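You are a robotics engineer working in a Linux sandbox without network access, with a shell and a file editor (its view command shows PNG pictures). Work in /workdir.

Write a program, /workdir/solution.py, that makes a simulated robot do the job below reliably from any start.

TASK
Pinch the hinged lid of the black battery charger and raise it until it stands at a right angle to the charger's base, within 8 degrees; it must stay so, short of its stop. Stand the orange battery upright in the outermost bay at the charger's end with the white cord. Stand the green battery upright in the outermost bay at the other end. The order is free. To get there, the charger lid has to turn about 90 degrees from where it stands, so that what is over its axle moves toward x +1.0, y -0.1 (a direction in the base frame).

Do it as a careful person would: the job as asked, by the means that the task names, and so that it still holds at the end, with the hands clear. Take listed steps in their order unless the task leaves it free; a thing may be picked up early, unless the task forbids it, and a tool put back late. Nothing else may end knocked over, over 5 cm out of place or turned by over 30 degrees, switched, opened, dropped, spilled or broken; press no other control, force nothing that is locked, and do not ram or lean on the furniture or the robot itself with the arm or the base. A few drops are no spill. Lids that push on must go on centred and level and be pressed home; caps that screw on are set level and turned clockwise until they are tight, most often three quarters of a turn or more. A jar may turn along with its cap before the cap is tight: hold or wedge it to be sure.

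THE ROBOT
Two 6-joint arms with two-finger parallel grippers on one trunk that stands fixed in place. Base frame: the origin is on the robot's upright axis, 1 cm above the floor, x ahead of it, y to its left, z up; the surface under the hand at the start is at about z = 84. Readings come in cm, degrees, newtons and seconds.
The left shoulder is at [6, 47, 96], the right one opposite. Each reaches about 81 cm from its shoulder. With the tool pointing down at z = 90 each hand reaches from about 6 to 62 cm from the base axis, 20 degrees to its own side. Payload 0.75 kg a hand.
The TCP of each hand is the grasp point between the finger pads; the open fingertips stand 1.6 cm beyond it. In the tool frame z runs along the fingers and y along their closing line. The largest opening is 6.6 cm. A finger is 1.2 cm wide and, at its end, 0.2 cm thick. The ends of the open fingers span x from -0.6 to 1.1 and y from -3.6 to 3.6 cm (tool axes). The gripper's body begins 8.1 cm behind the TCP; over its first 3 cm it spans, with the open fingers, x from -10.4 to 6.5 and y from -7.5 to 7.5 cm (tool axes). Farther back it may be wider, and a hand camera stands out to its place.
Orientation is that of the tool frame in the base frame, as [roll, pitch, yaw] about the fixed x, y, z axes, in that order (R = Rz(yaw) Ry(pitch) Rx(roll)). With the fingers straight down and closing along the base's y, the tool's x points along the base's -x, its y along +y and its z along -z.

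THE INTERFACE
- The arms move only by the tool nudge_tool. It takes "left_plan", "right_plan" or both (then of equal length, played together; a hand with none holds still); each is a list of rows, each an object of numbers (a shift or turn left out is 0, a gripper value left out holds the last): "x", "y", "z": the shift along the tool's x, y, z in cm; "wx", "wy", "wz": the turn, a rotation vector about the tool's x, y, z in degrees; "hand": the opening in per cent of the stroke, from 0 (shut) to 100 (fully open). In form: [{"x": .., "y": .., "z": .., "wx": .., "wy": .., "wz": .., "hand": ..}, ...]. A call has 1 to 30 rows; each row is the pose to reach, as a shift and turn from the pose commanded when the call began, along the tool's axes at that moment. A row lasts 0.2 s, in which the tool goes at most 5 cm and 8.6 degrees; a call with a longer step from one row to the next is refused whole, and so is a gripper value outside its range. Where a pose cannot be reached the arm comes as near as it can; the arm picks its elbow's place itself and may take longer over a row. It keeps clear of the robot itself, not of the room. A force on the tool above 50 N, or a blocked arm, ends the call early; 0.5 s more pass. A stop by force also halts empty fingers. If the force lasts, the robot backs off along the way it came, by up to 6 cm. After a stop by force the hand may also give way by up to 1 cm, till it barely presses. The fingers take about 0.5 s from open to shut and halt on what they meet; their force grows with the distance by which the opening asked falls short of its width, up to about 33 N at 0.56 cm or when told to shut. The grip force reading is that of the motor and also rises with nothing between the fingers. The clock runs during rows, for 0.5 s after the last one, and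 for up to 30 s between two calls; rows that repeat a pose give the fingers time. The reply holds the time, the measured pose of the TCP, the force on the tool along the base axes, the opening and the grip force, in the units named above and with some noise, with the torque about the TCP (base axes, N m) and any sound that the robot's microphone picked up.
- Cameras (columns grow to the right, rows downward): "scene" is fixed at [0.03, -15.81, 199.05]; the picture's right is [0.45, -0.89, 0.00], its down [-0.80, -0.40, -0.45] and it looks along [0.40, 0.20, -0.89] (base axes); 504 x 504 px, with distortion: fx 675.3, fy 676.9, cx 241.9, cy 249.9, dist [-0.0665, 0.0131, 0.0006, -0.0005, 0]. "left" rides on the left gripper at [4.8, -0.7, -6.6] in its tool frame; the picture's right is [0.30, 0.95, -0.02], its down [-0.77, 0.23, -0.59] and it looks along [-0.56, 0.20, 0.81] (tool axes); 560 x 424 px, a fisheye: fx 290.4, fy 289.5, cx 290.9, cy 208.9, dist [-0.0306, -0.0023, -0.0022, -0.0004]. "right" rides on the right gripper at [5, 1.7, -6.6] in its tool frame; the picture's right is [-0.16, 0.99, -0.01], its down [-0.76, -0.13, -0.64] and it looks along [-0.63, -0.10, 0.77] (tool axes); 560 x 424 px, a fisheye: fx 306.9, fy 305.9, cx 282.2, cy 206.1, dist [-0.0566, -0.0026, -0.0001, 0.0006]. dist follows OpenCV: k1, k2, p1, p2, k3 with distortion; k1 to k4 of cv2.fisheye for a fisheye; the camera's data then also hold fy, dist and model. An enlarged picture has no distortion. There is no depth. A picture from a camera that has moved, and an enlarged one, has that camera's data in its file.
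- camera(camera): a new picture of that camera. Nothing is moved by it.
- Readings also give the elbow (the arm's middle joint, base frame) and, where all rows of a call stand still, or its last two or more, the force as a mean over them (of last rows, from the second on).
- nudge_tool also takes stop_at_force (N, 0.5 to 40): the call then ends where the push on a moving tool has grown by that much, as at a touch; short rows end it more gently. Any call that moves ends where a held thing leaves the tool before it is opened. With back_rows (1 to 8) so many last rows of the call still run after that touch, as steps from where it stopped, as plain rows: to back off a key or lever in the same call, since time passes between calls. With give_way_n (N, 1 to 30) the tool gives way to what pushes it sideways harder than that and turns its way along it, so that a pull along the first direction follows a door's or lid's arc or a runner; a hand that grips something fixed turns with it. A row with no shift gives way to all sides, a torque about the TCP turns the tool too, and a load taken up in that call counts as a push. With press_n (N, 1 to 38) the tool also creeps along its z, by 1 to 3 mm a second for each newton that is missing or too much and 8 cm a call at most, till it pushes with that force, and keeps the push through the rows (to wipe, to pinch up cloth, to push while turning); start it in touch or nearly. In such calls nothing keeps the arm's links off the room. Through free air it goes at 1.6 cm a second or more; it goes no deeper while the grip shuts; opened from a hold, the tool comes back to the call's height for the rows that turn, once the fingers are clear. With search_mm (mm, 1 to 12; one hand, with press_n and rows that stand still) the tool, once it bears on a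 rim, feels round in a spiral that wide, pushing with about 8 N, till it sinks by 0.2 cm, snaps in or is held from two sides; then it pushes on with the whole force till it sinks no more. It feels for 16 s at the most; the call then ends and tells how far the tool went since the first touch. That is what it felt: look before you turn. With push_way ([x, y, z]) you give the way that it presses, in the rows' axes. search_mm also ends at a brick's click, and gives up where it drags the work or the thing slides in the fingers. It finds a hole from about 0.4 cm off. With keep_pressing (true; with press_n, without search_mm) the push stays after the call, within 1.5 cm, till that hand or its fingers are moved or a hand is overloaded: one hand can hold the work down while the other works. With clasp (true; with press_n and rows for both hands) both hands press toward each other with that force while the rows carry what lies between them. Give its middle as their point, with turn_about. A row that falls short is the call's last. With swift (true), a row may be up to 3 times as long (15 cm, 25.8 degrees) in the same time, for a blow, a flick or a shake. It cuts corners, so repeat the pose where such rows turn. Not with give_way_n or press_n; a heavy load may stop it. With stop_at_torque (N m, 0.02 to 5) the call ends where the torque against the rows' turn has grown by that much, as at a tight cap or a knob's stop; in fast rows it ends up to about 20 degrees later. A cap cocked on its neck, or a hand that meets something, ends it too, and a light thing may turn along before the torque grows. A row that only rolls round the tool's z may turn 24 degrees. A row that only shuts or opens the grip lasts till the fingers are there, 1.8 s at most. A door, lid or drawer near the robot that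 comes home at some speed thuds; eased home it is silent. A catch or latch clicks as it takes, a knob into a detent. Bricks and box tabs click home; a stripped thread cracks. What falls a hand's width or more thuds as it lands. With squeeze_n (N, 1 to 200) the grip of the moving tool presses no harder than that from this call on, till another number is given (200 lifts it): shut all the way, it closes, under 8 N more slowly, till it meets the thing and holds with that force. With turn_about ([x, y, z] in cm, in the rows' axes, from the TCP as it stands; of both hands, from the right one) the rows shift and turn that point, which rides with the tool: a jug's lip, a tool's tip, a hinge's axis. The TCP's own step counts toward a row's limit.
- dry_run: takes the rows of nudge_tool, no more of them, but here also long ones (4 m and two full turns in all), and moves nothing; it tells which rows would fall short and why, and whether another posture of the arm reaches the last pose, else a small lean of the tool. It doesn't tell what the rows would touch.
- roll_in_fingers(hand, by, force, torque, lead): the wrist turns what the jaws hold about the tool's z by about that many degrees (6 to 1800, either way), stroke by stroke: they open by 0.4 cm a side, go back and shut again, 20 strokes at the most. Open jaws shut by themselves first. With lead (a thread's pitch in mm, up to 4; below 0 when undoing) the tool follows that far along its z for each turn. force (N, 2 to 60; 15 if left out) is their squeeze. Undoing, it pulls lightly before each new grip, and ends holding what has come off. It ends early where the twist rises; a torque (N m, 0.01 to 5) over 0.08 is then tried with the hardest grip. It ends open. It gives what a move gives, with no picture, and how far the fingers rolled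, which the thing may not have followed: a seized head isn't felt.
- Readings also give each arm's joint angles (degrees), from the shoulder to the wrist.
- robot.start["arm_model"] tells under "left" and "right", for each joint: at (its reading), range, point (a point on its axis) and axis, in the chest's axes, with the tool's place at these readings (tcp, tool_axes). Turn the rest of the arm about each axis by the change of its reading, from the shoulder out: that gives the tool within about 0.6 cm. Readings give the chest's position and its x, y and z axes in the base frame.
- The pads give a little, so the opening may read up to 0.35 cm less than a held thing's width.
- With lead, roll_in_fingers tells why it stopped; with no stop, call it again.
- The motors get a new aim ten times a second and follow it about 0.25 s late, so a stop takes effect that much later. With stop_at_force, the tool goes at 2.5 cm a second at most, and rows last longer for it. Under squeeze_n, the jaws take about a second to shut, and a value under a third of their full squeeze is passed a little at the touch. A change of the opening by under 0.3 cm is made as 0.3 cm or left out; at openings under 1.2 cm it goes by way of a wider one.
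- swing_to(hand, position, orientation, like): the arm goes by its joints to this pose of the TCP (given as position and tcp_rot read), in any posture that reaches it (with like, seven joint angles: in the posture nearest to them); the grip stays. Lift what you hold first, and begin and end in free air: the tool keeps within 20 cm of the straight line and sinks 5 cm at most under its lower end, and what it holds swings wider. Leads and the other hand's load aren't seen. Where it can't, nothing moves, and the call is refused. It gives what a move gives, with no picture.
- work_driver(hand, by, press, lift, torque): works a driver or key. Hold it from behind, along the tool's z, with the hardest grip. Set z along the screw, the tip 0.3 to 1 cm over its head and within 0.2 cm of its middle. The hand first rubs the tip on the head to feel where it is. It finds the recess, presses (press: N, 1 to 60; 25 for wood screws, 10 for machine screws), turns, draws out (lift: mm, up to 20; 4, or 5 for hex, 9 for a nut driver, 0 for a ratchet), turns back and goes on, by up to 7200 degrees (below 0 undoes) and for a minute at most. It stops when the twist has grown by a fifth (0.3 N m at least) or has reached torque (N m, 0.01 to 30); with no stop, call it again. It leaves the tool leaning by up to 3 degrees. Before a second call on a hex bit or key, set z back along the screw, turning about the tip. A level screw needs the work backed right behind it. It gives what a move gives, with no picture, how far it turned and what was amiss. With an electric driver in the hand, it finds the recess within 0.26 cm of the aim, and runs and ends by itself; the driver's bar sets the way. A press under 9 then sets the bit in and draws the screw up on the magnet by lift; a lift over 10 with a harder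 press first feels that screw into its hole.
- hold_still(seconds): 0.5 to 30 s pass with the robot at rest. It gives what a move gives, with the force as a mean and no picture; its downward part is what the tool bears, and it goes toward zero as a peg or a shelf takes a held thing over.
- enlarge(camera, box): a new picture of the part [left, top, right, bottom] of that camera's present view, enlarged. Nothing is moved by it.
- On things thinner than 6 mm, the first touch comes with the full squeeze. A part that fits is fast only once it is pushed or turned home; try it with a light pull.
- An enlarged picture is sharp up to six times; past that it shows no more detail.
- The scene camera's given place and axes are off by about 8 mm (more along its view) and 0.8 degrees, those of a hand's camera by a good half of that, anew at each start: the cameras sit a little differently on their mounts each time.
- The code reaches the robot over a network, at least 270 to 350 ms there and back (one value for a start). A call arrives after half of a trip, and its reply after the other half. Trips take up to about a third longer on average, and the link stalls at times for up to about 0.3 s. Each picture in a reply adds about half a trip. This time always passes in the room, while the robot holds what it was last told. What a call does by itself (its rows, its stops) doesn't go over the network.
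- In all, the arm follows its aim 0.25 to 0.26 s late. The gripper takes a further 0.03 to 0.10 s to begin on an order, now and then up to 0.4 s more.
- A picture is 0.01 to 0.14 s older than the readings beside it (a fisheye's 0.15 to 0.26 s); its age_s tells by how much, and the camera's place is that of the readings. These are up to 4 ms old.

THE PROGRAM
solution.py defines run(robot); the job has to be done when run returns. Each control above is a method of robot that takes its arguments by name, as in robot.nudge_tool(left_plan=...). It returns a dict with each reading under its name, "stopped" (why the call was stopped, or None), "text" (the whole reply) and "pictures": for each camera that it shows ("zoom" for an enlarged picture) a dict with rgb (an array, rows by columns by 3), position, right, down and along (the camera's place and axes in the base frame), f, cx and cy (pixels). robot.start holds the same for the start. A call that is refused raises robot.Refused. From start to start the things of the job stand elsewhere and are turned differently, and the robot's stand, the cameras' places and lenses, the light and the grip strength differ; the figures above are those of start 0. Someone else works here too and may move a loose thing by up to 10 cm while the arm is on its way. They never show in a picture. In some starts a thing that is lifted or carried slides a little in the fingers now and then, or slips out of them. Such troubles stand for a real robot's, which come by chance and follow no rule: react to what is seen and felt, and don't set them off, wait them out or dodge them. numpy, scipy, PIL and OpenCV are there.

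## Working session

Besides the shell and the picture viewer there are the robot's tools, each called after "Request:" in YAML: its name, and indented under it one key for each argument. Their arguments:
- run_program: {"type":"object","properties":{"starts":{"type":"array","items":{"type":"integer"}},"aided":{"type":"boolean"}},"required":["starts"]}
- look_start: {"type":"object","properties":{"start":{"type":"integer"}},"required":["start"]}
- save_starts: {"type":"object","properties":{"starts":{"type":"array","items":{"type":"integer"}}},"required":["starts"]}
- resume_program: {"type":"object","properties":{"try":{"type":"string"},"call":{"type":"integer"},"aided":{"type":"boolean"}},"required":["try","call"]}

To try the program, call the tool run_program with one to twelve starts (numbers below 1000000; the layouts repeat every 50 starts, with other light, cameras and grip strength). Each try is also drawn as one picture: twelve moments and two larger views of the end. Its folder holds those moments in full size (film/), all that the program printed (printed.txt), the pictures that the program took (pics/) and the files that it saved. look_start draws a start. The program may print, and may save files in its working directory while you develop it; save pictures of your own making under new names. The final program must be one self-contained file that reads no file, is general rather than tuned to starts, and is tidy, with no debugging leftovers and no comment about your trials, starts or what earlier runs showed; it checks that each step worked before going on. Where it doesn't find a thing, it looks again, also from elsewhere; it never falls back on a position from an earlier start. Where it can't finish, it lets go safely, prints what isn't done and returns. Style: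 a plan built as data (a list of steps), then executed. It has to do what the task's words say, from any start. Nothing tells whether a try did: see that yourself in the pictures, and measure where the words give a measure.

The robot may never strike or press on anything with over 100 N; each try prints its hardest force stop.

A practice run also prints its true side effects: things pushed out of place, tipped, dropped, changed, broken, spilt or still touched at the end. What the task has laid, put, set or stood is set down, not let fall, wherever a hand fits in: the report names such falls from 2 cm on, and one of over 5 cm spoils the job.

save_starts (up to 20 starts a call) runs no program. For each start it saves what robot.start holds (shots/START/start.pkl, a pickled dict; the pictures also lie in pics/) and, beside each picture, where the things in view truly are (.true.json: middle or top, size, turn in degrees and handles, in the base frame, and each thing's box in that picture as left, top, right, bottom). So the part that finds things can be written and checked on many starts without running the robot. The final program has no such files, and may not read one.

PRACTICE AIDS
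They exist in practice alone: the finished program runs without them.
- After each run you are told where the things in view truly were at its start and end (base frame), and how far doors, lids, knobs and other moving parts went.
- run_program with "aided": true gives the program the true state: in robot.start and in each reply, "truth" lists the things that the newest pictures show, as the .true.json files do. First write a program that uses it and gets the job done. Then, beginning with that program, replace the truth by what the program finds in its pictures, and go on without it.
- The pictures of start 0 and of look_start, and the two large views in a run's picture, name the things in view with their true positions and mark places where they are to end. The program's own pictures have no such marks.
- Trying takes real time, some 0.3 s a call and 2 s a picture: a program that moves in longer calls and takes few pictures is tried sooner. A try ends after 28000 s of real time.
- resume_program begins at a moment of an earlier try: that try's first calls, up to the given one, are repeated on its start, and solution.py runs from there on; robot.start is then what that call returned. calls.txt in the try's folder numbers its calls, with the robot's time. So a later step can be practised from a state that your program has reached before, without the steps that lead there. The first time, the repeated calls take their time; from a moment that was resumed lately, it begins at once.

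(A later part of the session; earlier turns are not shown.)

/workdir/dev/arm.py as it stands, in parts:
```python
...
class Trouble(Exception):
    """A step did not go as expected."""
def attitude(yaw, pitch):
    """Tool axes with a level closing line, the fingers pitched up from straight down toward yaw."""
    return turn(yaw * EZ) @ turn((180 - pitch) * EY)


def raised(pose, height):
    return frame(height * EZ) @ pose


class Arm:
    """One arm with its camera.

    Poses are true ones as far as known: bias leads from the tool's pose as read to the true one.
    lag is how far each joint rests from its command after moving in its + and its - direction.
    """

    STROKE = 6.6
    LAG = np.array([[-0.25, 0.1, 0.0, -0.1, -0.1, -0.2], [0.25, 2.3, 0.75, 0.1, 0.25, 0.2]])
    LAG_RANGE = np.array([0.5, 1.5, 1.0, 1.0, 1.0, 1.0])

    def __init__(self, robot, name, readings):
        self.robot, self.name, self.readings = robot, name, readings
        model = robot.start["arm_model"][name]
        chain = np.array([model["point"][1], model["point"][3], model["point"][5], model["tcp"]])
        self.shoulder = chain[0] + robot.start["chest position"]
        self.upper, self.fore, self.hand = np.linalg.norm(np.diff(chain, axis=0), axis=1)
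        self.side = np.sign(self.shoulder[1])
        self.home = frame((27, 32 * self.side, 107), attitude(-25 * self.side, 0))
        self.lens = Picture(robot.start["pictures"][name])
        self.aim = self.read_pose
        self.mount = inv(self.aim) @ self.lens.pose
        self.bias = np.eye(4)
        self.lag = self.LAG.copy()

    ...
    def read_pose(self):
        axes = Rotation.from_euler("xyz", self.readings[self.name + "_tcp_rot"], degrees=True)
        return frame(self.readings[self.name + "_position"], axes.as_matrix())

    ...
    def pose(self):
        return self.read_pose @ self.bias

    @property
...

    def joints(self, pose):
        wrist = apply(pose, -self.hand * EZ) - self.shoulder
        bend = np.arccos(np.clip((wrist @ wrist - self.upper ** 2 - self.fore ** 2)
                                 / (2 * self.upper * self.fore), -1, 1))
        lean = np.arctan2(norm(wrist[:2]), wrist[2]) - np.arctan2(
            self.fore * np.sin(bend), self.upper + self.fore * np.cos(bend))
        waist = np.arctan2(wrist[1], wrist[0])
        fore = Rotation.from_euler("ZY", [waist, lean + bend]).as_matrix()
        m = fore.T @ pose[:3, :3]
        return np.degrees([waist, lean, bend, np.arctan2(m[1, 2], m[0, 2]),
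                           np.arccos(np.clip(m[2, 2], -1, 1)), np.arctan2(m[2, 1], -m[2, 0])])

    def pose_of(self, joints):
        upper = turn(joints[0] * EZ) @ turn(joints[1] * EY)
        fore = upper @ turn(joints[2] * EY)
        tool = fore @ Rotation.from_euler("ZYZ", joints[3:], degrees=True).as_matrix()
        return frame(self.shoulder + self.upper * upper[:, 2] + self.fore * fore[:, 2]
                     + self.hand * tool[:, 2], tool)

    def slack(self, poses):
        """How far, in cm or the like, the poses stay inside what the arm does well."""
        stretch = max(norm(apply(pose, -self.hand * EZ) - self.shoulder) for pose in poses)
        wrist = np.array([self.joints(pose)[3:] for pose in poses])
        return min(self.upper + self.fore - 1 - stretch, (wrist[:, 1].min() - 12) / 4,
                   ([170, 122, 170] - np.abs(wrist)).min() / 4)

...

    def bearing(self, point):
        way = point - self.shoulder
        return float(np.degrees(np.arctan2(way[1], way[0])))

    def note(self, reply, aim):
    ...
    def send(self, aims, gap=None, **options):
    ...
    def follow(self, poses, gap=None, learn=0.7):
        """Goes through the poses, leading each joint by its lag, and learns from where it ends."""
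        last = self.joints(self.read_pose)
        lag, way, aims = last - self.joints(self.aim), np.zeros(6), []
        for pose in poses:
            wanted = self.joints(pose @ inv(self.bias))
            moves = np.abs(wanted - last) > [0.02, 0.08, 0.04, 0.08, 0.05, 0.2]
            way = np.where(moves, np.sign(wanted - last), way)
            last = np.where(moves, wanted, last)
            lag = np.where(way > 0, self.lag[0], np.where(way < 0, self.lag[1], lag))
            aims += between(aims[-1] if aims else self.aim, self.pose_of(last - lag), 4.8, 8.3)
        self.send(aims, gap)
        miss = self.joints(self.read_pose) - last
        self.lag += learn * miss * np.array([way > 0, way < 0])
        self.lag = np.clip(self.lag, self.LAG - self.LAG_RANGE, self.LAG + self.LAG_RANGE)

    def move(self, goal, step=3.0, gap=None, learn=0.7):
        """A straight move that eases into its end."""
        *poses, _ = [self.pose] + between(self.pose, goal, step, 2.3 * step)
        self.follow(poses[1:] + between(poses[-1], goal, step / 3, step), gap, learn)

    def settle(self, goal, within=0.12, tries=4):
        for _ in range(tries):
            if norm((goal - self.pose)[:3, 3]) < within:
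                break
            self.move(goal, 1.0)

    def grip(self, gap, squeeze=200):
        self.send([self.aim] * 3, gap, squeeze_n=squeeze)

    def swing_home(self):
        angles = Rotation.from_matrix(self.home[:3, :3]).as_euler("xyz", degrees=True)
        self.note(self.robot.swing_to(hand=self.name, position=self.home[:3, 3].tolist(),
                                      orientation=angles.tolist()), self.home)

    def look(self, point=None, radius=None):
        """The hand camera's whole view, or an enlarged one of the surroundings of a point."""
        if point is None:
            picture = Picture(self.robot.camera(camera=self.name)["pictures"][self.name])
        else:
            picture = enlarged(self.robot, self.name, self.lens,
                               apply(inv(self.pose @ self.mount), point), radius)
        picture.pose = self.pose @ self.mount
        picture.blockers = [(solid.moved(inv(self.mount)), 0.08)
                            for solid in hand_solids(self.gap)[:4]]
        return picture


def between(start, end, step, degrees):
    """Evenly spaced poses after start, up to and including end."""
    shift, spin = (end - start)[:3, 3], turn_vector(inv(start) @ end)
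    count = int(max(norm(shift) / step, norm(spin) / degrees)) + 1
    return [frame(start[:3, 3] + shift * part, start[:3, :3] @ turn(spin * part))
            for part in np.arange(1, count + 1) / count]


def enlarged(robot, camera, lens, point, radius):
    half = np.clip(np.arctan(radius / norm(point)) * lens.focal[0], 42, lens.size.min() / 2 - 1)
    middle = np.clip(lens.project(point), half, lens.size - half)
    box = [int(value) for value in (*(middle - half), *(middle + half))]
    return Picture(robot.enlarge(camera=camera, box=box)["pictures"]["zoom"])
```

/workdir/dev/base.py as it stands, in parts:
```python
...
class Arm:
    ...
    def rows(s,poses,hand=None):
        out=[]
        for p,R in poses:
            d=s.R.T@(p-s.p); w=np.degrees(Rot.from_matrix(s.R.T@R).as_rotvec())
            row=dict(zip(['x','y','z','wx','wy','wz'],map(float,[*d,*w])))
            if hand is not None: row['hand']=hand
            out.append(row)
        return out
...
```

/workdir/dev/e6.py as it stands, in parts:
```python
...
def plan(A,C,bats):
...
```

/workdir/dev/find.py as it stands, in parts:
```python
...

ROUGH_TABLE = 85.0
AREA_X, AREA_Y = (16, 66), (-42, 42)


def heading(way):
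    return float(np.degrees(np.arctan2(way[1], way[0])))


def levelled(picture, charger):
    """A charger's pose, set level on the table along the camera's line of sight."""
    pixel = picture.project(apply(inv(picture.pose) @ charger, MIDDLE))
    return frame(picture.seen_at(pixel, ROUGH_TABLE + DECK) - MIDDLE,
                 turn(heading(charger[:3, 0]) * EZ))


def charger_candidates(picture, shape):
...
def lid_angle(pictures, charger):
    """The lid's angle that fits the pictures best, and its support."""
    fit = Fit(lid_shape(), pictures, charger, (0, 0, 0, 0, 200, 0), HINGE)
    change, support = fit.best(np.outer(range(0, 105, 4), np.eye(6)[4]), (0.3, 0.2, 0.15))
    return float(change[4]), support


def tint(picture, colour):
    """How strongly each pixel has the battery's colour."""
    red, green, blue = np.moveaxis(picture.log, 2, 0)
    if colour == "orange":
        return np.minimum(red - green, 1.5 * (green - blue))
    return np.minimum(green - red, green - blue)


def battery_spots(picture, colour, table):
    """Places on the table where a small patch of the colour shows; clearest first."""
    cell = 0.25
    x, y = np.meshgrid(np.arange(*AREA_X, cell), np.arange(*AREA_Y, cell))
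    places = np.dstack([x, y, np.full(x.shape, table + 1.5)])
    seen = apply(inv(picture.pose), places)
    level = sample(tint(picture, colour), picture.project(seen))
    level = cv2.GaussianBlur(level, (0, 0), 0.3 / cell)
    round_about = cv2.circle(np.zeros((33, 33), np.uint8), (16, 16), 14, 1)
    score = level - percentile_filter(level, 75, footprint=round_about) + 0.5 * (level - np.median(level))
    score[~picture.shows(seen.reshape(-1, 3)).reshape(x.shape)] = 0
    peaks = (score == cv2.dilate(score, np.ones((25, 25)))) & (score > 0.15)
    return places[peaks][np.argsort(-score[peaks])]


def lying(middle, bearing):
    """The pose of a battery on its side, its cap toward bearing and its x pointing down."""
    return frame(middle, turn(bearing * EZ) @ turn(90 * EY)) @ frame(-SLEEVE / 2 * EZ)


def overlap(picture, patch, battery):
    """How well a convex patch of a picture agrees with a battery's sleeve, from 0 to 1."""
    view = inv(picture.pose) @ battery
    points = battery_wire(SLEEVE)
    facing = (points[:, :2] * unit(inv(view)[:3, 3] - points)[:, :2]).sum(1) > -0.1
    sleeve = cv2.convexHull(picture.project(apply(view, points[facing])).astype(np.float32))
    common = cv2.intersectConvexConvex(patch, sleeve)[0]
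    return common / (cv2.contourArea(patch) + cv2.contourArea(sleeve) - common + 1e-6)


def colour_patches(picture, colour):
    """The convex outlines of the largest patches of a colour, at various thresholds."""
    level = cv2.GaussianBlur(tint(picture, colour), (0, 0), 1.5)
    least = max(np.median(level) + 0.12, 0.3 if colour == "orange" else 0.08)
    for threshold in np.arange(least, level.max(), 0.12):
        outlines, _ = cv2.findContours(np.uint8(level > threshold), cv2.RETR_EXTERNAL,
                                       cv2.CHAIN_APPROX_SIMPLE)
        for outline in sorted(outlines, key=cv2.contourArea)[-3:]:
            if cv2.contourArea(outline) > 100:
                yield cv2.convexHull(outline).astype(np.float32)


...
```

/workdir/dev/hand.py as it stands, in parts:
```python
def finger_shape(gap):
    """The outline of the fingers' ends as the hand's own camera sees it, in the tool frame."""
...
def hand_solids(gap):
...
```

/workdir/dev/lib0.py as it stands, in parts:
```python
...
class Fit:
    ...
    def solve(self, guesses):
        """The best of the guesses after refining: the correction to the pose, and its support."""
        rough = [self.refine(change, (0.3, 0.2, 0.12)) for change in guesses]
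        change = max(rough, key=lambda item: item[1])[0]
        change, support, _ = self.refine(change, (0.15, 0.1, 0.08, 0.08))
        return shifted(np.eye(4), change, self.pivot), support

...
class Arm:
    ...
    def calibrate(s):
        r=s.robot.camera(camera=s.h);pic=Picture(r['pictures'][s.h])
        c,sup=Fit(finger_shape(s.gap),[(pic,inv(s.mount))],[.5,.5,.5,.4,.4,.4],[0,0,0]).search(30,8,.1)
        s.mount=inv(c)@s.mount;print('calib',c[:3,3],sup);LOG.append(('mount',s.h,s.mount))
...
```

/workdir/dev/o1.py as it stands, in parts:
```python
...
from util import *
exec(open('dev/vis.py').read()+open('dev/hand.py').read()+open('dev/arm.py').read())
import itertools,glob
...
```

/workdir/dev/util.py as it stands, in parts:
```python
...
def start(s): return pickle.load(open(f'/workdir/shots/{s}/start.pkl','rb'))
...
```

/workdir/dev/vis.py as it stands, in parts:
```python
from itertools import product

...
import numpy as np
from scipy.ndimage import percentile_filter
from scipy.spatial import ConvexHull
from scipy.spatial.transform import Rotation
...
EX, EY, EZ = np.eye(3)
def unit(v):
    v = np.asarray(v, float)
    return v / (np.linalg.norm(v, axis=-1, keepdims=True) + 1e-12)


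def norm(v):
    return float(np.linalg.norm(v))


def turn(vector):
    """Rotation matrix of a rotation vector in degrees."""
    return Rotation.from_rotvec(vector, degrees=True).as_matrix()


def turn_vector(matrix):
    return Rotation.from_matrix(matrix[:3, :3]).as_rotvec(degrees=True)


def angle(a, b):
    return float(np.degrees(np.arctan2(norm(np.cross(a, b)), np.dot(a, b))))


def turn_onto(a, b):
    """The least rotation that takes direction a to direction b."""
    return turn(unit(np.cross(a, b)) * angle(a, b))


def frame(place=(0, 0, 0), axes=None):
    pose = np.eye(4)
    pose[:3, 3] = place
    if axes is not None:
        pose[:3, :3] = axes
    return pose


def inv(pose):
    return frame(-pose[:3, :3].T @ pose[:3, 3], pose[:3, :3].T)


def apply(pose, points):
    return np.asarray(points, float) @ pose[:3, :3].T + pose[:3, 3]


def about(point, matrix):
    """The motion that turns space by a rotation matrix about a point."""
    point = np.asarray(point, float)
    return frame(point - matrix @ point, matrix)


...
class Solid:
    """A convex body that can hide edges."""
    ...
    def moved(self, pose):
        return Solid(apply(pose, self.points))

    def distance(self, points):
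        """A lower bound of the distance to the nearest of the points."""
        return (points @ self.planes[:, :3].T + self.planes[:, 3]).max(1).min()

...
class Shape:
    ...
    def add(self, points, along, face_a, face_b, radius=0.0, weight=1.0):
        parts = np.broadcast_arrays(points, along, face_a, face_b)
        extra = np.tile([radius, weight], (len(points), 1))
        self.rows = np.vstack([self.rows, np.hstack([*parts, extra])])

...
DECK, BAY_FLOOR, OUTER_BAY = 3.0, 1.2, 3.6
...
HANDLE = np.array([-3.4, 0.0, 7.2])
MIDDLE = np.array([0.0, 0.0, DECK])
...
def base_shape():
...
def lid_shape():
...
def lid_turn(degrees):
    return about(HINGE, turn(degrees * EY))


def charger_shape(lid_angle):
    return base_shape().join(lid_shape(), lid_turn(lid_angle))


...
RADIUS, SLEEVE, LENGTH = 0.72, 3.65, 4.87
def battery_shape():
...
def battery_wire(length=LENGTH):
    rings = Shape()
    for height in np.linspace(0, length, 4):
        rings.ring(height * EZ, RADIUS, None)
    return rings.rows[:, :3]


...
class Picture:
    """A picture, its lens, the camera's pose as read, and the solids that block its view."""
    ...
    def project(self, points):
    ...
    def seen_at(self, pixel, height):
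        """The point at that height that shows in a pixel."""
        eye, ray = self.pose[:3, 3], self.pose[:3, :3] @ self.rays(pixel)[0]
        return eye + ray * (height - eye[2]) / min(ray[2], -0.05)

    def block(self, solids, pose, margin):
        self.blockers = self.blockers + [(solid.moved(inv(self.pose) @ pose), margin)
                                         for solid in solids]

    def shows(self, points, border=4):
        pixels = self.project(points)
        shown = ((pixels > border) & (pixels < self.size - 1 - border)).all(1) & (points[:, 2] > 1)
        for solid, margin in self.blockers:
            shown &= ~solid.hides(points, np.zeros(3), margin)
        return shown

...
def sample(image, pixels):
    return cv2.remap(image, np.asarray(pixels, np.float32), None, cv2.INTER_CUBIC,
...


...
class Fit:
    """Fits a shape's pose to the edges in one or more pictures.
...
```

```bash
cd /workdir && python3 - <<'EOF'
s=open('dev/find.py').read()
i=s.index('def battery_spots');j=s.index('def lying')
s=s[:i]+'''def has_colour(picture, battery, colour):
    """Whether the sleeve of a battery at that pose stands out in its colour."""
    view = inv(picture.pose) @ battery
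    points = apply(view, np.outer(np.linspace(0.3, SLEEVE - 0.3, 16), EZ)
                   + RADIUS * unit(inv(view)[:3, 3] * [1, 1, 0]))
    points = points[picture.shows(points)]
    if len(points) < 3:
        return False
    aside = unit(np.cross(view[:3, 2], view[:3, 3]))
    lines = points + np.multiply.outer([-1.2, 1.2, -0.4, 0, 0.4], aside)[:, None]
    level = np.median(sample(tint(picture, colour), picture.project(lines)), axis=1)
    return level[2:].max() > max(level[:2].min() + 0.15, LEAST_TINT[colour])


'''+s[j:]
i=s.index('def colour_patches')
s=s[:i]+'''def colour_patches(picture, colour, height):
    """The convex outlines and middles of patches of a colour that have a battery's size."""
    level = tint(picture, colour)
    for threshold in np.arange(max(np.median(level) + 0.12, LEAST_TINT[colour]), level.max(), 0.12):
        outlines, _ = cv2.findContours(np.uint8(level > threshold), cv2.RETR_LIST,
                                       cv2.CHAIN_APPROX_SIMPLE)
        for outline in sorted(outlines, key=cv2.contourArea)[-25:]:
            patch = cv2.convexHull(outline).astype(np.float32)
            moments = cv2.moments(patch)
            if cv2.contourArea(outline) < max(15, 0.5 * moments["m00"]):
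                continue
            pixel = np.array([moments["m10"], moments["m01"]]) / moments["m00"]
            place = picture.seen_at(pixel, height)
            area = moments["m00"] * (norm(place - picture.pose[:3, 3]) / picture.focal[0]) ** 2
            if 1 < area < 10 and AREA_X[0] < place[0] < AREA_X[1] and AREA_Y[0] < place[1] < AREA_Y[1]:
                yield patch, pixel


def battery_guesses(picture, colour, table):
    """Standing and lying poses that agree with a patch of the colour; best first."""
    found = []
    for patch, pixel in colour_patches(picture, colour, table + 1.5):
        middle = picture.seen_at(pixel, table + SLEEVE / 2)
        away = unit((middle - picture.pose[:3, 3]) * [1, 1, 0])
        poses = [frame(middle + 0.3 * away - SLEEVE / 2 * EZ)]
        poses += [lying(picture.seen_at(pixel, table + RADIUS), way) for way in range(0, 360, 12)]
        found += [(overlap(picture, patch, pose), patch, pose) for pose in poses]
    return [guess[1:] for guess in sorted(found, key=lambda guess: -guess[0]) if guess[0] > 0.45]


def distinct(guesses, count, degrees):
    """The first few guesses that differ from each other in place, or by that much in direction."""
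    kept = []
    for patch, pose in guesses:
        if len(kept) < count and all(norm(apply(pose - known, SLEEVE / 2 * EZ)) > 3
                                     or angle(pose[:3, 2], known[:3, 2]) > degrees for _, known in kept):
            kept.append((patch, pose))
    return kept


def battery_in(picture, colour, table):
    """The pose of the standing or lying battery that an enlarged picture shows, or None."""
    found = []
    for patch, guess in distinct(battery_guesses(picture, colour, table), 4, 40):
        pose, support = Fit(battery_shape(), [picture], guess, (0.5, 0.5, 0.5, 4, 4, 0),
                            LENGTH / 2 * EZ).search(40, 4, 0.1)
        agreement = overlap(picture, patch, pose)
        if support > 0.45 and agreement > 0.6:
            found.append((support + agreement, pose))
    return max(found, key=lambda item: item[0])[1] if found else None
'''
s=s.replace('''AREA_X, AREA_Y = (16, 66), (-42, 42)
''','''AREA_X, AREA_Y = (16, 68), (-42, 42)
LEAST_TINT = {"orange": 0.3, "green": 0.08}
''').replace("    points = battery_wire(SLEEVE)\n","    points = SLEEVE_WIRE\n").replace('''ROUGH_TABLE = 85.0''','''SLEEVE_WIRE = battery_wire(SLEEVE)
ROUGH_TABLE = 85.0''')
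open('dev/find.py','w').write(s)
s=open('dev/vis.py').read().replace("from scipy.ndimage import percentile_filter\n","").replace("from itertools import product","from collections import Counter, namedtuple\nfrom itertools import product")
open('dev/vis.py','w').write(s)

s=open('dev/arm.py').read()
s=s.replace('''    Poses are true ones as far as known: bias leads from the tool's pose as read to the true one.
''','''    Poses are true ones as far as known: offset and skew lead there from the tool's pose as read.
''')
s=s.replace("        self.bias = np.eye(4)\n","        self.offset, self.skew = np.zeros(3), np.eye(3)\n")
s=s.replace("        return self.read_pose @ self.bias\n","        return self.as_true(self.read_pose)\n")
s=s.replace('''    def joints(self, pose):''','''    def as_true(self, pose):
        return frame(pose[:3, 3] + self.offset, pose[:3, :3] @ self.skew)

    def as_read(self, pose):
        return frame(pose[:3, 3] - self.offset, pose[:3, :3] @ self.skew.T)

    def is_at(self, pose):
        """Takes note of the tool's true pose."""
        self.offset = (pose - self.read_pose)[:3, 3]
        self.skew = self.read_pose[:3, :3].T @ pose[:3, :3]

    def joints(self, pose):''')
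s=s.replace("/ (2 * self.upper * self.fore), -1, 1))","/ (2 * self.upper * self.fore), -1, 0.99))")
s=s.replace("self.joints(pose @ inv(self.bias))","self.joints(self.as_read(pose))")
s=s.replace('''        stretch = max(norm''','''        poses = [self.as_read(pose) for pose in poses]
        stretch = max(norm''')
s=s.replace('''    def bearing(self, point):
        way = point - self.shoulder
        return float(np.degrees(np.arctan2(way[1], way[0])))
''','''    def levers(self, point):
        """How far a point that rides with the tool goes for a degree of waist, shoulder and elbow."""
        joints, point = self.joints(self.read_pose), apply(inv(self.pose), point) @ self.skew.T
        return np.column_stack([apply(self.pose_of(joints + step) - self.pose_of(joints - step), point)
                                for step in 0.5 * np.eye(6)[:3]])

    def facing(self, eye, target):
        """The pose with the camera at eye and the target in view between the fingertips."""
        axes = attitude(heading(target - eye), angle(target - eye, -EZ) - 25)
        return frame(eye - axes @ self.mount[:3, 3], axes)
''')
s=s.replace('''    def grip(self, gap''','''    def slide(self, point, way, step=0.25, learn=0.7):
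        """Moves a point that rides with the tool; the wrist, which moves jerkily, keeps still."""
        joints = self.joints(self.read_pose)
        change = np.r_[np.linalg.solve(self.levers(point), way), 0, 0, 0]
        parts = np.linspace(0, 1, int(norm(way) / step) + 2)[1:]
        self.follow([self.as_true(self.pose_of(joints + part * change)) for part in (*parts, 1, 1)],
                    learn=learn)

    def grip(self, gap''')
s=s.replace('''    def look(self, point=None''','''    def calibrate(self):
        """Finds where the camera truly sits, from where it sees the fingers."""
        picture = self.look()
        picture.blockers = []
        tool, support = Fit(finger_shape(self.gap), [picture], self.pose,
                            (0.5, 0.5, 0.5, 0.4, 0.4, 0.4), 0 * EZ).search(30, 8, 0.1)
        if support > self.mount_support:
            self.mount, self.mount_support = inv(tool) @ picture.pose, support

    def look(self, point=None''')
s=s.replace("        self.mount = inv(self.aim) @ self.lens.pose\n","        self.mount, self.mount_support = inv(self.aim) @ self.lens.pose, 0.4\n")
s=s.replace('''        picture.blockers = [(solid.moved(inv(self.mount)), 0.08)
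                            for solid in hand_solids(self.gap)[:4]]
        return picture
''','''        picture.block(hand_solids(self.gap)[:4], self.pose, 0.08)
        return picture


class SceneCamera:
    def __init__(self, robot):
        self.robot, self.lens = robot, Picture(robot.start["pictures"]["scene"])

    def look(self, point=None, radius=None):
        if point is None:
            return Picture(self.robot.camera(camera="scene")["pictures"]["scene"])
        return enlarged(self.robot, "scene", self.lens, apply(inv(self.lens.pose), point), radius)
''')
open('dev/arm.py','w').write(s)
EOF
cat > dev/plan.py <<'EOF'


# ---------------------------------------------------------------- choosing grips

def wire(solids):
    return np.vstack([solid.wire() for solid in solids])


def room(solids, poses, points):
    """The least distance between points and solids that pass through the poses."""
    points = np.vstack([apply(inv(pose), points) for pose in poses])
    return min(solid.distance(points) for solid in solids) if len(points) else 10.0


def risk(*margins):
    return float(np.exp(-1.5 * np.array(margins)).sum())


def backed(pose, distance):
    return pose @ frame(-distance * EZ)


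def pinch_pose(arm, pitch, lean, lid):
    """The tool pinching the lid's handle, in the charger's frame."""
    axes = attitude(0, pitch) @ turn(lean * arm.side * EX) @ turn(-90 * arm.side * EZ)
    return frame(apply(lid_turn(lid), HANDLE), axes) @ frame((-0.3, 0, -0.55))


def steadying_pose(arm, yaw, pitch, back):
    """The tool with its fingertips on the front of the deck, or on its way there."""
    tips = (-2.5, 3.0 * arm.side, DECK + 0.25 * back)
    return frame(tips, attitude(-yaw * arm.side, pitch)) @ frame((-0.8, 0, -1.65 - back))


def choose_lid_grips(arms, charger, cord_side, obstacles):
    """Which hand lifts and which steadies, and at what angles; obstacles in the charger's frame."""
    swept = np.vstack([apply(lid_turn(lid), wire(lid_shape().solids)) for lid in range(0, 91, 15)])
    options = []
    for lifter, holder in (arms, arms[::-1]):
        lifting, holding, lifts, holds = lifter.solids(2.2), holder.solids(0), [], []
        for angles in product((35, 42, 50), (20, 30, 40)):
            poses = [backed(pinch_pose(lifter, *angles, lid), back)
                     for lid, back in ((0, 6), (0, 0), (30, 0), (60, 0), (90, 0), (90, 5))]
            cost = risk(lifter.slack(charger @ poses), room(lifting, poses, obstacles))
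            lifts.append((cost, angles, np.vstack([apply(pose, wire(lifting)) for pose in poses])))
        for angles in product((45, 60, 75), (40, 47, 55)):
            poses = [steadying_pose(holder, *angles, back) for back in (0, 3, 6)]
            cost = risk(holder.slack(charger @ poses), room(holding, poses, obstacles),
                        room(holder.solids(Arm.STROKE), poses[1:], obstacles),
                        room(holding, poses, swept) + 1.2, 1.0 if holder.side == cord_side else 3.0)
            holds.append((cost, angles, poses[:1]))
        for (lift_cost, lift, points), (hold_cost, hold, poses) in product(lifts, holds):
            cost = lift_cost + hold_cost + risk(room(holding, poses, points))
            options.append((cost + 0.002 * (lift[1] + hold[1]), lifter, lift, holder, hold))
    return min(options, key=lambda option: option[0])[1:]


GRIP_HEIGHT = 3.9


def grip_pose(yaw, pitch):
    """The tool holding a battery, in the battery's frame."""
    return frame(GRIP_HEIGHT * EZ, attitude(yaw, pitch)) @ frame((-0.2, 0, -0.75))


def best_grip(arm, battery, pitch, gap, obstacles):
    """The least risky way round for a hand to hold a battery at a pose: its cost and the grip."""
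    solids, options = arm.solids(gap), []
    for aside in range(-45, 46, 9):
        grip = grip_pose(heading(-apply(inv(battery), arm.shoulder)) + aside, pitch)
        poses = [battery @ grip, backed(battery @ grip, 4), raised(battery @ grip, 3.5)]
        options.append((risk(arm.slack(poses), room(solids, poses, obstacles) + 0.5)
                        + (aside / 100) ** 2, grip))
    return min(options, key=lambda option: option[0])


def choose_battery_grips(arms, battery, bay, obstacles):
    """The hand that moves a battery, with its grips where the battery is and in the bay."""
    options = []
    for arm, pitch in product(arms, (22, 30, 38, 46)):
        pick_cost, pick = best_grip(arm, battery, pitch, 4.0, obstacles)
        put_cost, put = best_grip(arm, bay, pitch, 2.4, obstacles)
        options.append((pick_cost + put_cost + ((pitch - 33) / 60) ** 2, arm, pick, put))
    return min(options, key=lambda option: option[0])[1:]
EOF
cat > dev/job.py <<'EOF'


# ---------------------------------------------------------------- the job

ROUGH, NEAR, FINE = (2.5, 2.5, 2.5, 3.5, 3.5, 3.5), (1, 1, 1, 2.5, 2.5, 2.5), (0.3, 0.3, 0.3, 1, 1, 1)
CARRY_HEIGHT = DECK + 1.3


class Job:
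    """What is known of the things, and the skills that handle them."""

    def __init__(self, robot):
        readings = dict(robot.start)
        self.arms = [Arm(robot, name, readings) for name in ("left", "right")]
        self.scene = SceneCamera(robot)
        self.charger, self.cord_side, self.lid = None, None, 0.0
        self.batteries, self.placed = {}, set()

    def other(self, arm):
        return self.arms[arm is self.arms[0]]

    def bay(self, colour):
        side = self.cord_side if colour == "orange" else -self.cord_side
        return self.charger @ frame((0, side * OUTER_BAY, BAY_FLOOR))

    def battery_points(self, without=None):
        return np.vstack([np.zeros((0, 3))] + [apply(pose, battery_wire())
                         for colour, pose in self.batteries.items() if colour != without])

    # ------------------------------------------------------------ seeing

    def overlook(self, arm, charger, target=MIDDLE):
        arm.move(charger @ arm.facing(np.array([-23, 20 * arm.side, 28]), np.array(target)), 4.0)

    def find_charger(self):
        self.park()
        for camera in (self.scene, *self.arms):
            if camera is not self.scene:
                self.overlook(camera, frame((np.mean(AREA_X), 0, ROUGH_TABLE)))
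            shape = charger_shape(self.lid)
            for guess in charger_candidates(camera.look(), shape)[:3]:
                picture = camera.look(apply(guess, MIDDLE), 14)
                pose, support = Fit(shape, [picture], guess, (1.5, 1.5, 1.5, 2, 2, 6), MIDDLE).search()
                if support > 0.38:
                    self.charger = levelled(picture, pose)
                    return
        raise Trouble("the charger is not in view")

    def sight(self, arm, spread, with_lid=True):
        """Looks at the charger to learn where the hand truly is; returns the picture."""
        picture = arm.look(apply(self.charger, (0, 0, 4 + self.lid / 45 * with_lid)), 10)
        other = self.other(arm)
        picture.block(other.solids(other.gap), other.pose, 0.25)
        hands = picture.blockers
        for battery in self.batteries.values():
            picture.block([Solid(battery_wire())], battery, 0.1)
        shape = charger_shape(self.lid) if with_lid else base_shape()
        for trial in (spread, NEAR, ROUGH):
            pose, support = Fit(shape, [picture], self.charger, trial, MIDDLE).search()
            if support > 0.43:
                arm.is_at(self.charger @ inv(pose) @ arm.pose)
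                picture.pose, picture.blockers = arm.pose @ arm.mount, hands
                return picture
        raise Trouble("the charger is not where it was")

    def view_charger(self):
        for arm in self.arms:
            self.overlook(arm, self.charger)
            if arm.mount_support < 0.8:
                arm.calibrate()
        return [self.sight(arm, ROUGH) for arm in self.arms]

    def survey(self):
        """Finds the charger, the angle of its lid, and which batteries stand in their bays."""
        if self.charger is None:
            self.find_charger()
        try:
            pictures = self.view_charger()
        except Trouble:
            self.find_charger()
            pictures = self.view_charger()
        self.lid, _ = lid_angle(pictures, self.charger)
        self.cord_side = -1
        self.placed = set()
        for picture in pictures:
            picture.block(base_shape().solids, self.charger, 0.03)
        for colour in LEAST_TINT:
            bay = self.bay(colour)
            pose, support = Fit(battery_shape(), pictures, bay, (0.1, 0.1, 0.5, 3, 3, 0), EZ).search(30, 4, 0.1)
            if (support > 0.35 and norm((pose - bay)[:3, 3]) < 0.5
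                    and any(has_colour(picture, pose, colour) for picture in pictures)):
                self.batteries[colour] = pose
                self.placed.add(colour)

    def lookouts(self, colour):
        """Brings the cameras, one after the other, to where they see the table."""
        place = self.batteries.get(colour, self.bay(colour))
        arms = sorted(self.arms, key=lambda arm: -arm.side * (place - self.charger)[1, 3])
        for targets in (((0, 0, DECK), (-15, 13, 0)), ((0, 22, 0),)):
            for arm, (x, y, z) in product(arms, targets):
                self.overlook(arm, self.charger, (x, y * arm.side, z))
                yield arm
            self.park()
            yield self.scene

    def find_battery(self, colour):
        table = self.charger[2, 3]
        for camera in self.lookouts(colour):
            for _, guess in distinct(battery_guesses(camera.look(), colour, table), 3, 180):
                pose = battery_in(camera.look(apply(guess, SLEEVE / 2 * EZ), 5), colour, table)
                if pose is not None:
                    self.batteries[colour] = at_rest(pose)
                    return True
        self.batteries.pop(colour, None)
        return False

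    def fit_battery(self, colour, pictures, spread, tilt):
        pose, support = Fit(battery_shape(), pictures, self.batteries[colour],
                            (spread, spread, spread, tilt, tilt, 0), GRIP_HEIGHT * EZ).search(100, 8, 0.1)
        if support < 0.4 or not any(has_colour(picture, pose, colour) for picture in pictures):
            raise Trouble(f"the {colour} battery is not where it was")
        return pose

    # ------------------------------------------------------------ the lid

    def lid_is_upright(self):
        return abs(self.lid - 90) < 4.5

    def raise_lid(self):
        for colour in LEAST_TINT:
            if colour not in self.placed:
                self.find_battery(colour)
        lifter, lift, holder, hold = choose_lid_grips(
            self.arms, self.charger, self.cord_side, apply(inv(self.charger), self.battery_points()))

        def steadying(back):
            return self.charger @ steadying_pose(holder, *hold, back)

        def pinching(lid, back=0):
            return self.charger @ backed(pinch_pose(lifter, *lift, lid), back)

        holder.move(raised(steadying(8), 6))
        self.sight(holder, NEAR)
        holder.move(steadying(3), 1.5)
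        self.sight(holder, FINE)
        holder.grip(0, 20)
        holder.move(raised(steadying(0), 0.4), 0.8)
        holder.settle(raised(steadying(0), 0.4), 0.2)
        holder.move(steadying(0), 0.5, learn=0)
        push = 2.0 * (0.55 * unit((holder.shoulder - self.charger[:3, 3]) * [1, 1, 0]) - EZ)
        holder.send(between(holder.aim, frame(push) @ holder.aim, 0.4, 1))

        lifter.move(pinching(self.lid, 6), gap=4.5)
        self.sight(lifter, NEAR)
        lifter.move(pinching(self.lid, 2.5), 1.5, gap=2.2)
        self.sight(lifter, FINE)
        lifter.move(pinching(self.lid), 0.8)
        lifter.settle(pinching(self.lid))
        lifter.grip(0, 6)
        if 0.3 < lifter.gap < 0.9:
            arc = np.linspace(self.lid, 91, int(abs(91 - self.lid) / 2.5) + 2)[1:]
            for part in np.array_split(arc, len(arc) // 10 + 1):
                lifter.follow([pinching(lid) for lid in part], learn=0.4)
                self.lid = part[-1]
        lifter.grip(2.0)
        lifter.lag = Arm.LAG.copy()
        lifter.move(pinching(self.lid, 3), 0.6)
        lifter.move(pinching(self.lid, 9), gap=Arm.STROKE)
        self.overlook(lifter, self.charger)
        holder.send(between(holder.aim, frame(-push) @ holder.aim, 0.4, 1))
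        holder.move(steadying(3), 1.0)
        holder.move(raised(steadying(8), 6), gap=Arm.STROKE)

    # ------------------------------------------------------------ the batteries

    def is_placed(self, colour):
        return colour in self.placed

    def place(self, colour):
        if abs(self.lid - 90) > 12:
            raise Trouble("the lid is in the way")
        if not self.find_battery(colour):
            raise Trouble(f"the {colour} battery is not in view")
        bay = self.bay(colour)
        obstacles = np.vstack([apply(self.charger, wire(charger_shape(self.lid).solids)),
                               apply(self.charger @ lid_turn(self.lid), lid_shape().rows[::4, :3]),
                               self.battery_points(colour)])
        arm, pick, put = choose_battery_grips(self.arms, self.batteries[colour], bay, obstacles)
        watcher = self.other(arm)
        watcher.move(watcher.home, 4.0)
        self.pick(arm, colour, pick)
        arm.move(raised(arm.pose, CARRY_HEIGHT), 1.0)
        arm.move(bay @ frame((-6.5, arm.side, CARRY_HEIGHT - BAY_FLOOR)) @ put, 2.0)
        post = bay @ watcher.facing(np.array([-9, 20 * watcher.side, 12]), 3 * EZ)
        watcher.move(raised(backed(post, 5), 5), 4.0)
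        self.measure(arm, colour, NEAR)
        self.hover(arm, bay @ frame((-2, 0, 0)), 1.1)
        watcher.move(post)
        self.measure(arm, colour, FINE)
        self.insert(arm, colour)
        arm.grip(2.4)
        arm.held = None
        arm.move(raised(backed(arm.pose, 2), 2), 0.7)
        arm.move(raised(backed(arm.pose, 6), 4), gap=Arm.STROKE)

    def pick(self, arm, colour, grip):
        arm.move(raised(backed(self.batteries[colour] @ grip, 7), 4))
        for back, step, spread in ((7, 3.0, 1.5), (3, 1.5, 0.5), (0, 0.8, 0.25)):
            arm.move(backed(self.batteries[colour] @ grip, back), step, gap=4.0 if back < 7 else None)
            picture = arm.look(apply(self.batteries[colour], LENGTH / 2 * EZ), 4 + 2 * spread)
            self.batteries[colour] = at_rest(self.fit_battery(colour, [picture], spread, 3))
        arm.settle(self.batteries[colour] @ grip)
        arm.grip(0, 30)
        if not 1.0 < arm.gap < 1.7:
            raise Trouble(f"the fingers missed the {colour} battery")
        arm.held = inv(grip)

    def measure(self, arm, colour, spread):
        """Finds from both hands' cameras how the held battery hangs over the charger."""
        self.batteries[colour] = arm.pose @ arm.held
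        pictures = [self.sight(hand, spread, with_lid=False) for hand in (arm, self.other(arm))]
        for picture in pictures:
            picture.block(base_shape().solids, self.charger, 0.03)
        self.batteries[colour] = arm.pose @ arm.held
        self.batteries[colour] = self.fit_battery(colour, pictures, 0.4, 6)
        arm.held = inv(arm.pose) @ self.batteries[colour]

    def aim(self, arm, bay):
        """The held battery's foot, its way down by the shoulder alone, its height over the deck,
        and by how much it would miss the bay's mouth."""
        foot = (arm.pose @ arm.held)[:3, 3]
        down = arm.levers(foot)[:, 1]
        down, way = down / -down[2], apply(bay, (DECK - BAY_FLOOR) * EZ) - foot
        return foot, down, -way[2], way + way[2] * down

    def hover(self, arm, bay, height):
        """Brings the held battery upright over a place on the deck."""
        foot, down, now, miss = self.aim(arm, bay)
        upright = about(foot, turn_onto((arm.pose @ arm.held)[:3, 2], EZ))
        arm.move(frame(miss + (now - height) * down) @ upright @ arm.pose, 1.0)

    def align(self, arm, colour):
        bay = self.bay(colour)
        for _ in range(6):
            if norm(self.aim(arm, bay)[3]) > 0.8 or angle((arm.pose @ arm.held)[:3, 2], EZ) > 2:
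                self.hover(arm, bay, 0.9)
            for _ in range(6):
                foot, down, height, miss = self.aim(arm, bay)
                if norm(miss) < 0.03 and 0.15 < height < 0.75:
                    break
                arm.slide(foot, miss + (height - np.clip(height - 0.1, 0.35, 0.6)) * down)
            self.measure(arm, colour, FINE)
            if norm(self.aim(arm, bay)[3]) < 0.05:
                return

    def insert(self, arm, colour):
        bay, depth = self.bay(colour), DECK - BAY_FLOOR
        for _ in range(5):
            self.align(arm, colour)
            foot, down, height, _ = self.aim(arm, bay)
            arm.slide(foot, (height + 0.7) * down, 0.12, learn=0)
            self.measure(arm, colour, FINE)
            foot, _, height, _ = self.aim(arm, bay)
            if height < -0.25:
                arm.move(raised(arm.pose, -depth - height), 0.4, learn=0)
                if self.aim(arm, bay)[2] < 0.5 - depth:
                    self.batteries[colour] = bay
                    return
            arm.move(raised(arm.pose, 1.0 - self.aim(arm, bay)[2]), 0.5)
            self.measure(arm, colour, FINE)
        raise Trouble(f"the {colour} battery does not go into its bay")

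    # ------------------------------------------------------------ getting clear

    def let_go(self):
        for arm in self.arms:
            arm.grip(min(arm.gap + 1.5, Arm.STROKE))
            arm.held = None
            if arm.pose[2, 3] < ROUGH_TABLE + 18:
                arm.move(raised(backed(arm.pose, 4), 1), 1.0)
                arm.move(raised(backed(arm.pose, 4), 8), gap=Arm.STROKE)
        self.park()

    def park(self):
        for arm in self.arms:
            arm.swing_home()
            if arm.mount_support < 0.8:
                arm.calibrate()


def at_rest(battery):
    """A battery's measured pose, made exactly upright or level about the place of the grip."""
    axes = np.eye(3) if battery[2, 2] > 0.7 else lying(0 * EZ, heading(battery[:3, 2]))[:3, :3]
    return frame(apply(battery, GRIP_HEIGHT * EZ), axes) @ frame(-GRIP_HEIGHT * EZ)


Step = namedtuple("Step", "goal action check arguments")

PLAN = [
    Step("raise the lid to a right angle", Job.raise_lid, Job.lid_is_upright, ()),
    Step("stand the orange battery in the bay at the cord's end", Job.place, Job.is_placed, ("orange",)),
    Step("stand the green battery in the bay at the other end", Job.place, Job.is_placed, ("green",)),
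]
ATTEMPTS = 3


def run(robot):
    job, attempts, open_steps = Job(robot), Counter(), PLAN
    while attempts[None] < ATTEMPTS:
        step = None
        try:
            job.survey()
            open_steps = [step for step in PLAN if not step.check(job, *step.arguments)]
            step = next((step for step in open_steps if attempts[step] < ATTEMPTS), None)
            if step is None:
                break
            step.action(job, *step.arguments)
        except (Trouble, robot.Refused) as trouble:
            print("Trouble:", trouble)
            job.let_go()
        attempts[step] += 1
    job.park()
    for step in open_steps:
        print("Not done:", step.goal)
EOF
cat > dev/debug.py <<'EOF'


import pickle, time
np.set_printoptions(precision=2, suppress=True, linewidth=200)
LOG=[];TXT=open('trace.txt','w');STATE={}
def say(*a): print(*a,file=TXT,flush=True)
def pack(pic):
    return dict(jpg=cv2.imencode('.jpg',pic.rgb,[1,97])[1],position=pic.pose[:3,3],right=pic.pose[:3,0],down=pic.pose[:3,1],along=pic.pose[:3,2],f=pic.focal[0],fy=pic.focal[1],cx=pic.centre[0],cy=pic.centre[1],model=pic.lens,dist=pic.dist,blockers=[(s.points,m) for s,m in pic.blockers])
_search=Fit.search
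def search(self,*a):
    pose,sup=_search(self,*a)
    d=inv(self.pose)@pose
    LOG.append(dict(pics=[pack(p) for p,_ in self.views],rows=self.shape.rows.astype('f4'),solids=[s.points for s in self.shape.solids],guess=self.pose,pose=pose,sup=sup,spread=self.spread,pivot=self.pivot,args=a))
    say('   fit#%d n%d'%(len(LOG)-1,len(self.shape.rows)),apply(d,self.pivot)-self.pivot,turn_vector(d).round(1),'sup %.2f'%sup)
    return pose,sup
Fit.search=search
def wrap(cls,name,after):
    f=getattr(cls,name)
    def g(self,*a,**k):
        r=f(self,*a,**k);after(self,r,*a);return r
    setattr(cls,name,g)
def truth(job):
    T=job.arms[0].readings.get('truth',[])
    return [(t['name'][:9],t.get('now',t['centre']),t.get('tilt')) for t in T if t['name'] in('battery charger','charger lid','rechargeable battery')]
wrap(Job,'survey',lambda j,r:say('SURVEY t',j.arms[0].readings['t'],j.charger[:3,3],'yaw %.1f lid %.1f'%(heading(j.charger[:3,0]),j.lid),j.placed,'cord',j.cord_side,[(a.offset,turn_vector(a.skew).round(1)) for a in j.arms]) or STATE.update(job=j))
wrap(Job,'find_battery',lambda j,r,c:say('FOUND',c,r and ((inv(j.charger)@j.batteries[c])[:3,3],j.batteries[c][:3,2])))
wrap(Job,'pick',lambda j,r,a,*_:say('PICKED',a.name,a.gap,a.joints(a.read_pose).round(0)))
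def _m(j,r,a,c,*_):
    _,_,h,m=j.aim(a,j.bay(c));b=a.pose@a.held
    say(' MEASURE t',a.readings['t'],c,'h %.2f'%h,'miss',m[:2].round(3)*10,'mm tilt %.1f'%angle(b[:3,2],EZ),'held',apply(a.held,GRIP_HEIGHT*EZ),a.held[:3,2],a.gap,truth(j))
wrap(Job,'measure',_m)
_slide=Arm.slide
def slide(self,point,way,*a,**k):
    q=self.joints(self.read_pose);want=np.linalg.solve(self.levers(point),way)
    _slide(self,point,way,*a,**k)
    say('  slide',way,'want',want,'got',self.joints(self.read_pose)-q)
Arm.slide=slide
_run=run
def run(robot):
    t=time.time()
    try: _run(robot)
    finally:
        j=STATE.get('job');print('lid %.1f'%j.lid if j else '',j and j.placed,'wall %d'%(time.time()-t))
        pickle.dump(LOG,open('log.pkl','wb'))
EOF
cat > dev/build.sh <<'EOF'
cd /workdir/dev; cat vis.py hand.py find.py arm.py plan.py job.py $1 > ../solution.py; python3 -m py_compile ../solution.py; rm -rf ../__pycache__
EOF
sh dev/build.sh debug.py
```

```text
(no output)
```

Request:
run_program:
  starts: [1,2]
  aided: true

```text
start 1: the program ran to its end; ended at 336 s after 183 calls; force stops 0; side effects: none; picture: runs/009_start1/film.png
truly, at the start (base frame, cm): charger lid middle [48.1, 4.4, 92.0], turned to -0.0 degrees (shut 0.0, open 100.0); rechargeable battery middle [35.3, 15.2, 87.3], turned 2.0 degrees; first charger bay top [46.9, 7.9, 86.0], turned -86.0 degrees; rechargeable battery middle [42.0, -14.4, 87.3], turned 69.0 degrees; fourth charger bay top [47.4, 0.7, 86.0], turned -86.0 degrees; battery charger middle [47.2, 4.3, 88.2], turned -86.0 degrees; battery charger cord middle [50.6, -0.1, 88.1]; battery charger plug middle [53.7, -5.3, 87.0], turned -86.0 degrees; torch switch middle [62.9, -7.7, 89.6], slid to 0.0 (shut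 0.0, open 0.8); linen napkin middle [66.2, 18.7, 84.9], its own corners [[51.6, 29.3, 84.9], [55.7, 4.0, 84.9], [80.8, 8.3, 84.9], [76.6, 33.1, 84.9]], 98% lying open; torch crank middle [65.4, -2.3, 91.3], turned to 0.0 degrees (shut 0.0, open 360.0); dynamo torch middle [64.9, -5.7, 87.3], turned -135.0 degrees
truly, at the end (base frame, cm): charger lid middle [51.1, 4.6, 94.8], turned to 90.1 degrees (shut 0.0, open 100.0); rechargeable battery middle [47.2, 7.9, 88.5], turned 13.0 degrees; first charger bay top [47.1, 8.0, 86.0], turned -87.0 degrees; rechargeable battery middle [46.4, 6.0, 88.5], turned 109.0 degrees; fourth charger bay top [47.5, 0.8, 86.0], turned -87.0 degrees; first charger contact middle [50.2, 8.2, 95.8], slid to -0.0 (shut 0.0, open 0.4); second charger contact middle [50.3, 5.8, 95.8], slid to -0.0 (shut 0.0, open 0.4); third charger contact middle [50.4, 3.4, 95.8], slid to -0.0 (shut 0.0, open 0.4); battery charger middle [47.3, 4.4, 88.2], turned -87.0 degrees; soap flaker crank middle [65.1, -32.6, 94.6], turned to 0.0 degrees (shut 0.0, open 360.0); fourth charger contact middle [50.6, 1.0, 95.8], slid to -0.0 (shut 0.0, open 0.4); battery charger plug middle [53.7, -5.3, 87.0], turned -87.0 degrees; battery charger cord middle [50.6, -0.1, 88.1]
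truly, parts that move: charger lid turns from 0 (shut) to 100 (open) degrees: -0 at the start, -0 to 90.2 on the way, 90.1 at the end; torch switch slides from 0 (shut) to 8 (open) mm: 0 at the start, 0 to 0 on the way, 0 at the end; torch crank turns from 0 (shut) to 360 (open) degrees: 0 at the start, 0 to 0 on the way, 0 at the end; soap flaker crank turns from 0 (shut) to 360 (open) degrees: 0 at the start, 0 to 0 on the way, 0 at the end; first charger contact slides from 0 (shut) to 4 (open) mm: -0 at the start, -0 to -0 on the way, -0 at the end; third charger contact slides from 0 (shut) to 4 (open) mm: -0 at the start, -0 to -0 on the way, -0 at the end; stain spray trigger turns from 0 (shut) to 18 (open) degrees: -0 at the start, -0 to -0 on the way, -0 at the end; second charger contact slides from 0 (shut) to 4 (open) mm: -0 at the start, -0 to -0 on the way, -0 at the end
Trouble: the charger is not where it was
Trouble: the charger is not where it was
Trouble: the fingers missed the orange battery
Trouble: the charger is not where it was
Not done: stand the orange battery in the bay at the cord's end
lid 90.2 {'green'} wall 704

start 2: the program ran to its end; ended at 314 s after 178 calls; force stops 0; side effects: none; picture: runs/009_start2/film.png
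truly, at the start (base frame, cm): charger lid middle [49.1, 3.7, 91.6], turned to -0.0 degrees (shut 0.0, open 100.0); rechargeable battery middle [34.5, 19.5, 87.0], turned 142.0 degrees; first charger bay top [48.3, 7.3, 85.6], turned -92.0 degrees; rechargeable battery middle [35.7, -11.9, 87.0], turned -62.0 degrees; fourth charger bay top [48.1, 0.1, 85.6], turned -92.0 degrees; battery charger middle [48.2, 3.7, 87.9], turned -92.0 degrees; battery charger cord middle [51.1, -1.0, 87.7]; battery charger plug middle [53.8, -6.4, 86.6], turned -92.0 degrees; torch switch middle [61.9, -14.5, 89.3], slid to 0.0 (shut 0.0, open 0.8); torch crank middle [65.1, -9.5, 90.9], turned to 0.0 degrees (shut 0.0, open 360.0); dynamo torch middle [64.2, -12.8, 86.9], turned -142.0 degrees
truly, at the end (base frame, cm): charger lid middle [52.9, 3.3, 94.4], turned to 86.5 degrees (shut 0.0, open 100.0); rechargeable battery middle [49.5, 7.0, 88.2], turned 151.0 degrees; first charger bay top [49.5, 7.0, 85.6], turned -93.0 degrees; rechargeable battery middle [49.1, -0.1, 88.2], turned -57.0 degrees; fourth charger bay top [49.1, -0.1, 85.6], turned -93.0 degrees; soap flaker crank middle [62.3, -34.7, 94.2], turned to 0.0 degrees (shut 0.0, open 360.0); first charger contact middle [52.3, 6.9, 95.3], slid to -0.0 (shut 0.0, open 0.4); second charger contact middle [52.1, 4.5, 95.3], slid to -0.0 (shut 0.0, open 0.4); third charger contact middle [52.0, 2.1, 95.3], slid to -0.0 (shut 0.0, open 0.4); battery charger plug middle [54.2, -6.9, 86.5], turned -99.0 degrees; fourth charger contact middle [51.9, -0.3, 95.3], slid to -0.0 (shut 0.0, open 0.4); battery charger middle [49.3, 3.4, 87.9], turned -93.0 degrees; torch switch middle [61.9, -14.5, 89.3], slid to 0.0 (shut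 0.0, open 0.8); battery charger cord middle [51.9, -1.2, 87.3]
truly, parts that move: charger lid turns from 0 (shut) to 100 (open) degrees: -0 at the start, -0 to 86.5 on the way, 86.5 at the end; torch switch slides from 0 (shut) to 8 (open) mm: 0 at the start, 0 to 0 on the way, 0 at the end; torch crank turns from 0 (shut) to 360 (open) degrees: 0 at the start, 0 to 0 on the way, 0 at the end; soap flaker crank turns from 0 (shut) to 360 (open) degrees: 0 at the start, 0 to 0 on the way, 0 at the end; stain spray trigger turns from 0 (shut) to 18 (open) degrees: -0 at the start, -0 to -0 on the way, -0 at the end; first charger contact slides from 0 (shut) to 4 (open) mm: -0 at the start, -0 to -0 on the way, -0 at the end; second charger contact slides from 0 (shut) to 4 (open) mm: -0 at the start, -0 to -0 on the way, -0 at the end; third charger contact slides from 0 (shut) to 4 (open) mm: -0 at the start, -0 to -0 on the way, -0 at the end
lid 86.6 {'orange', 'green'} wall 695
```

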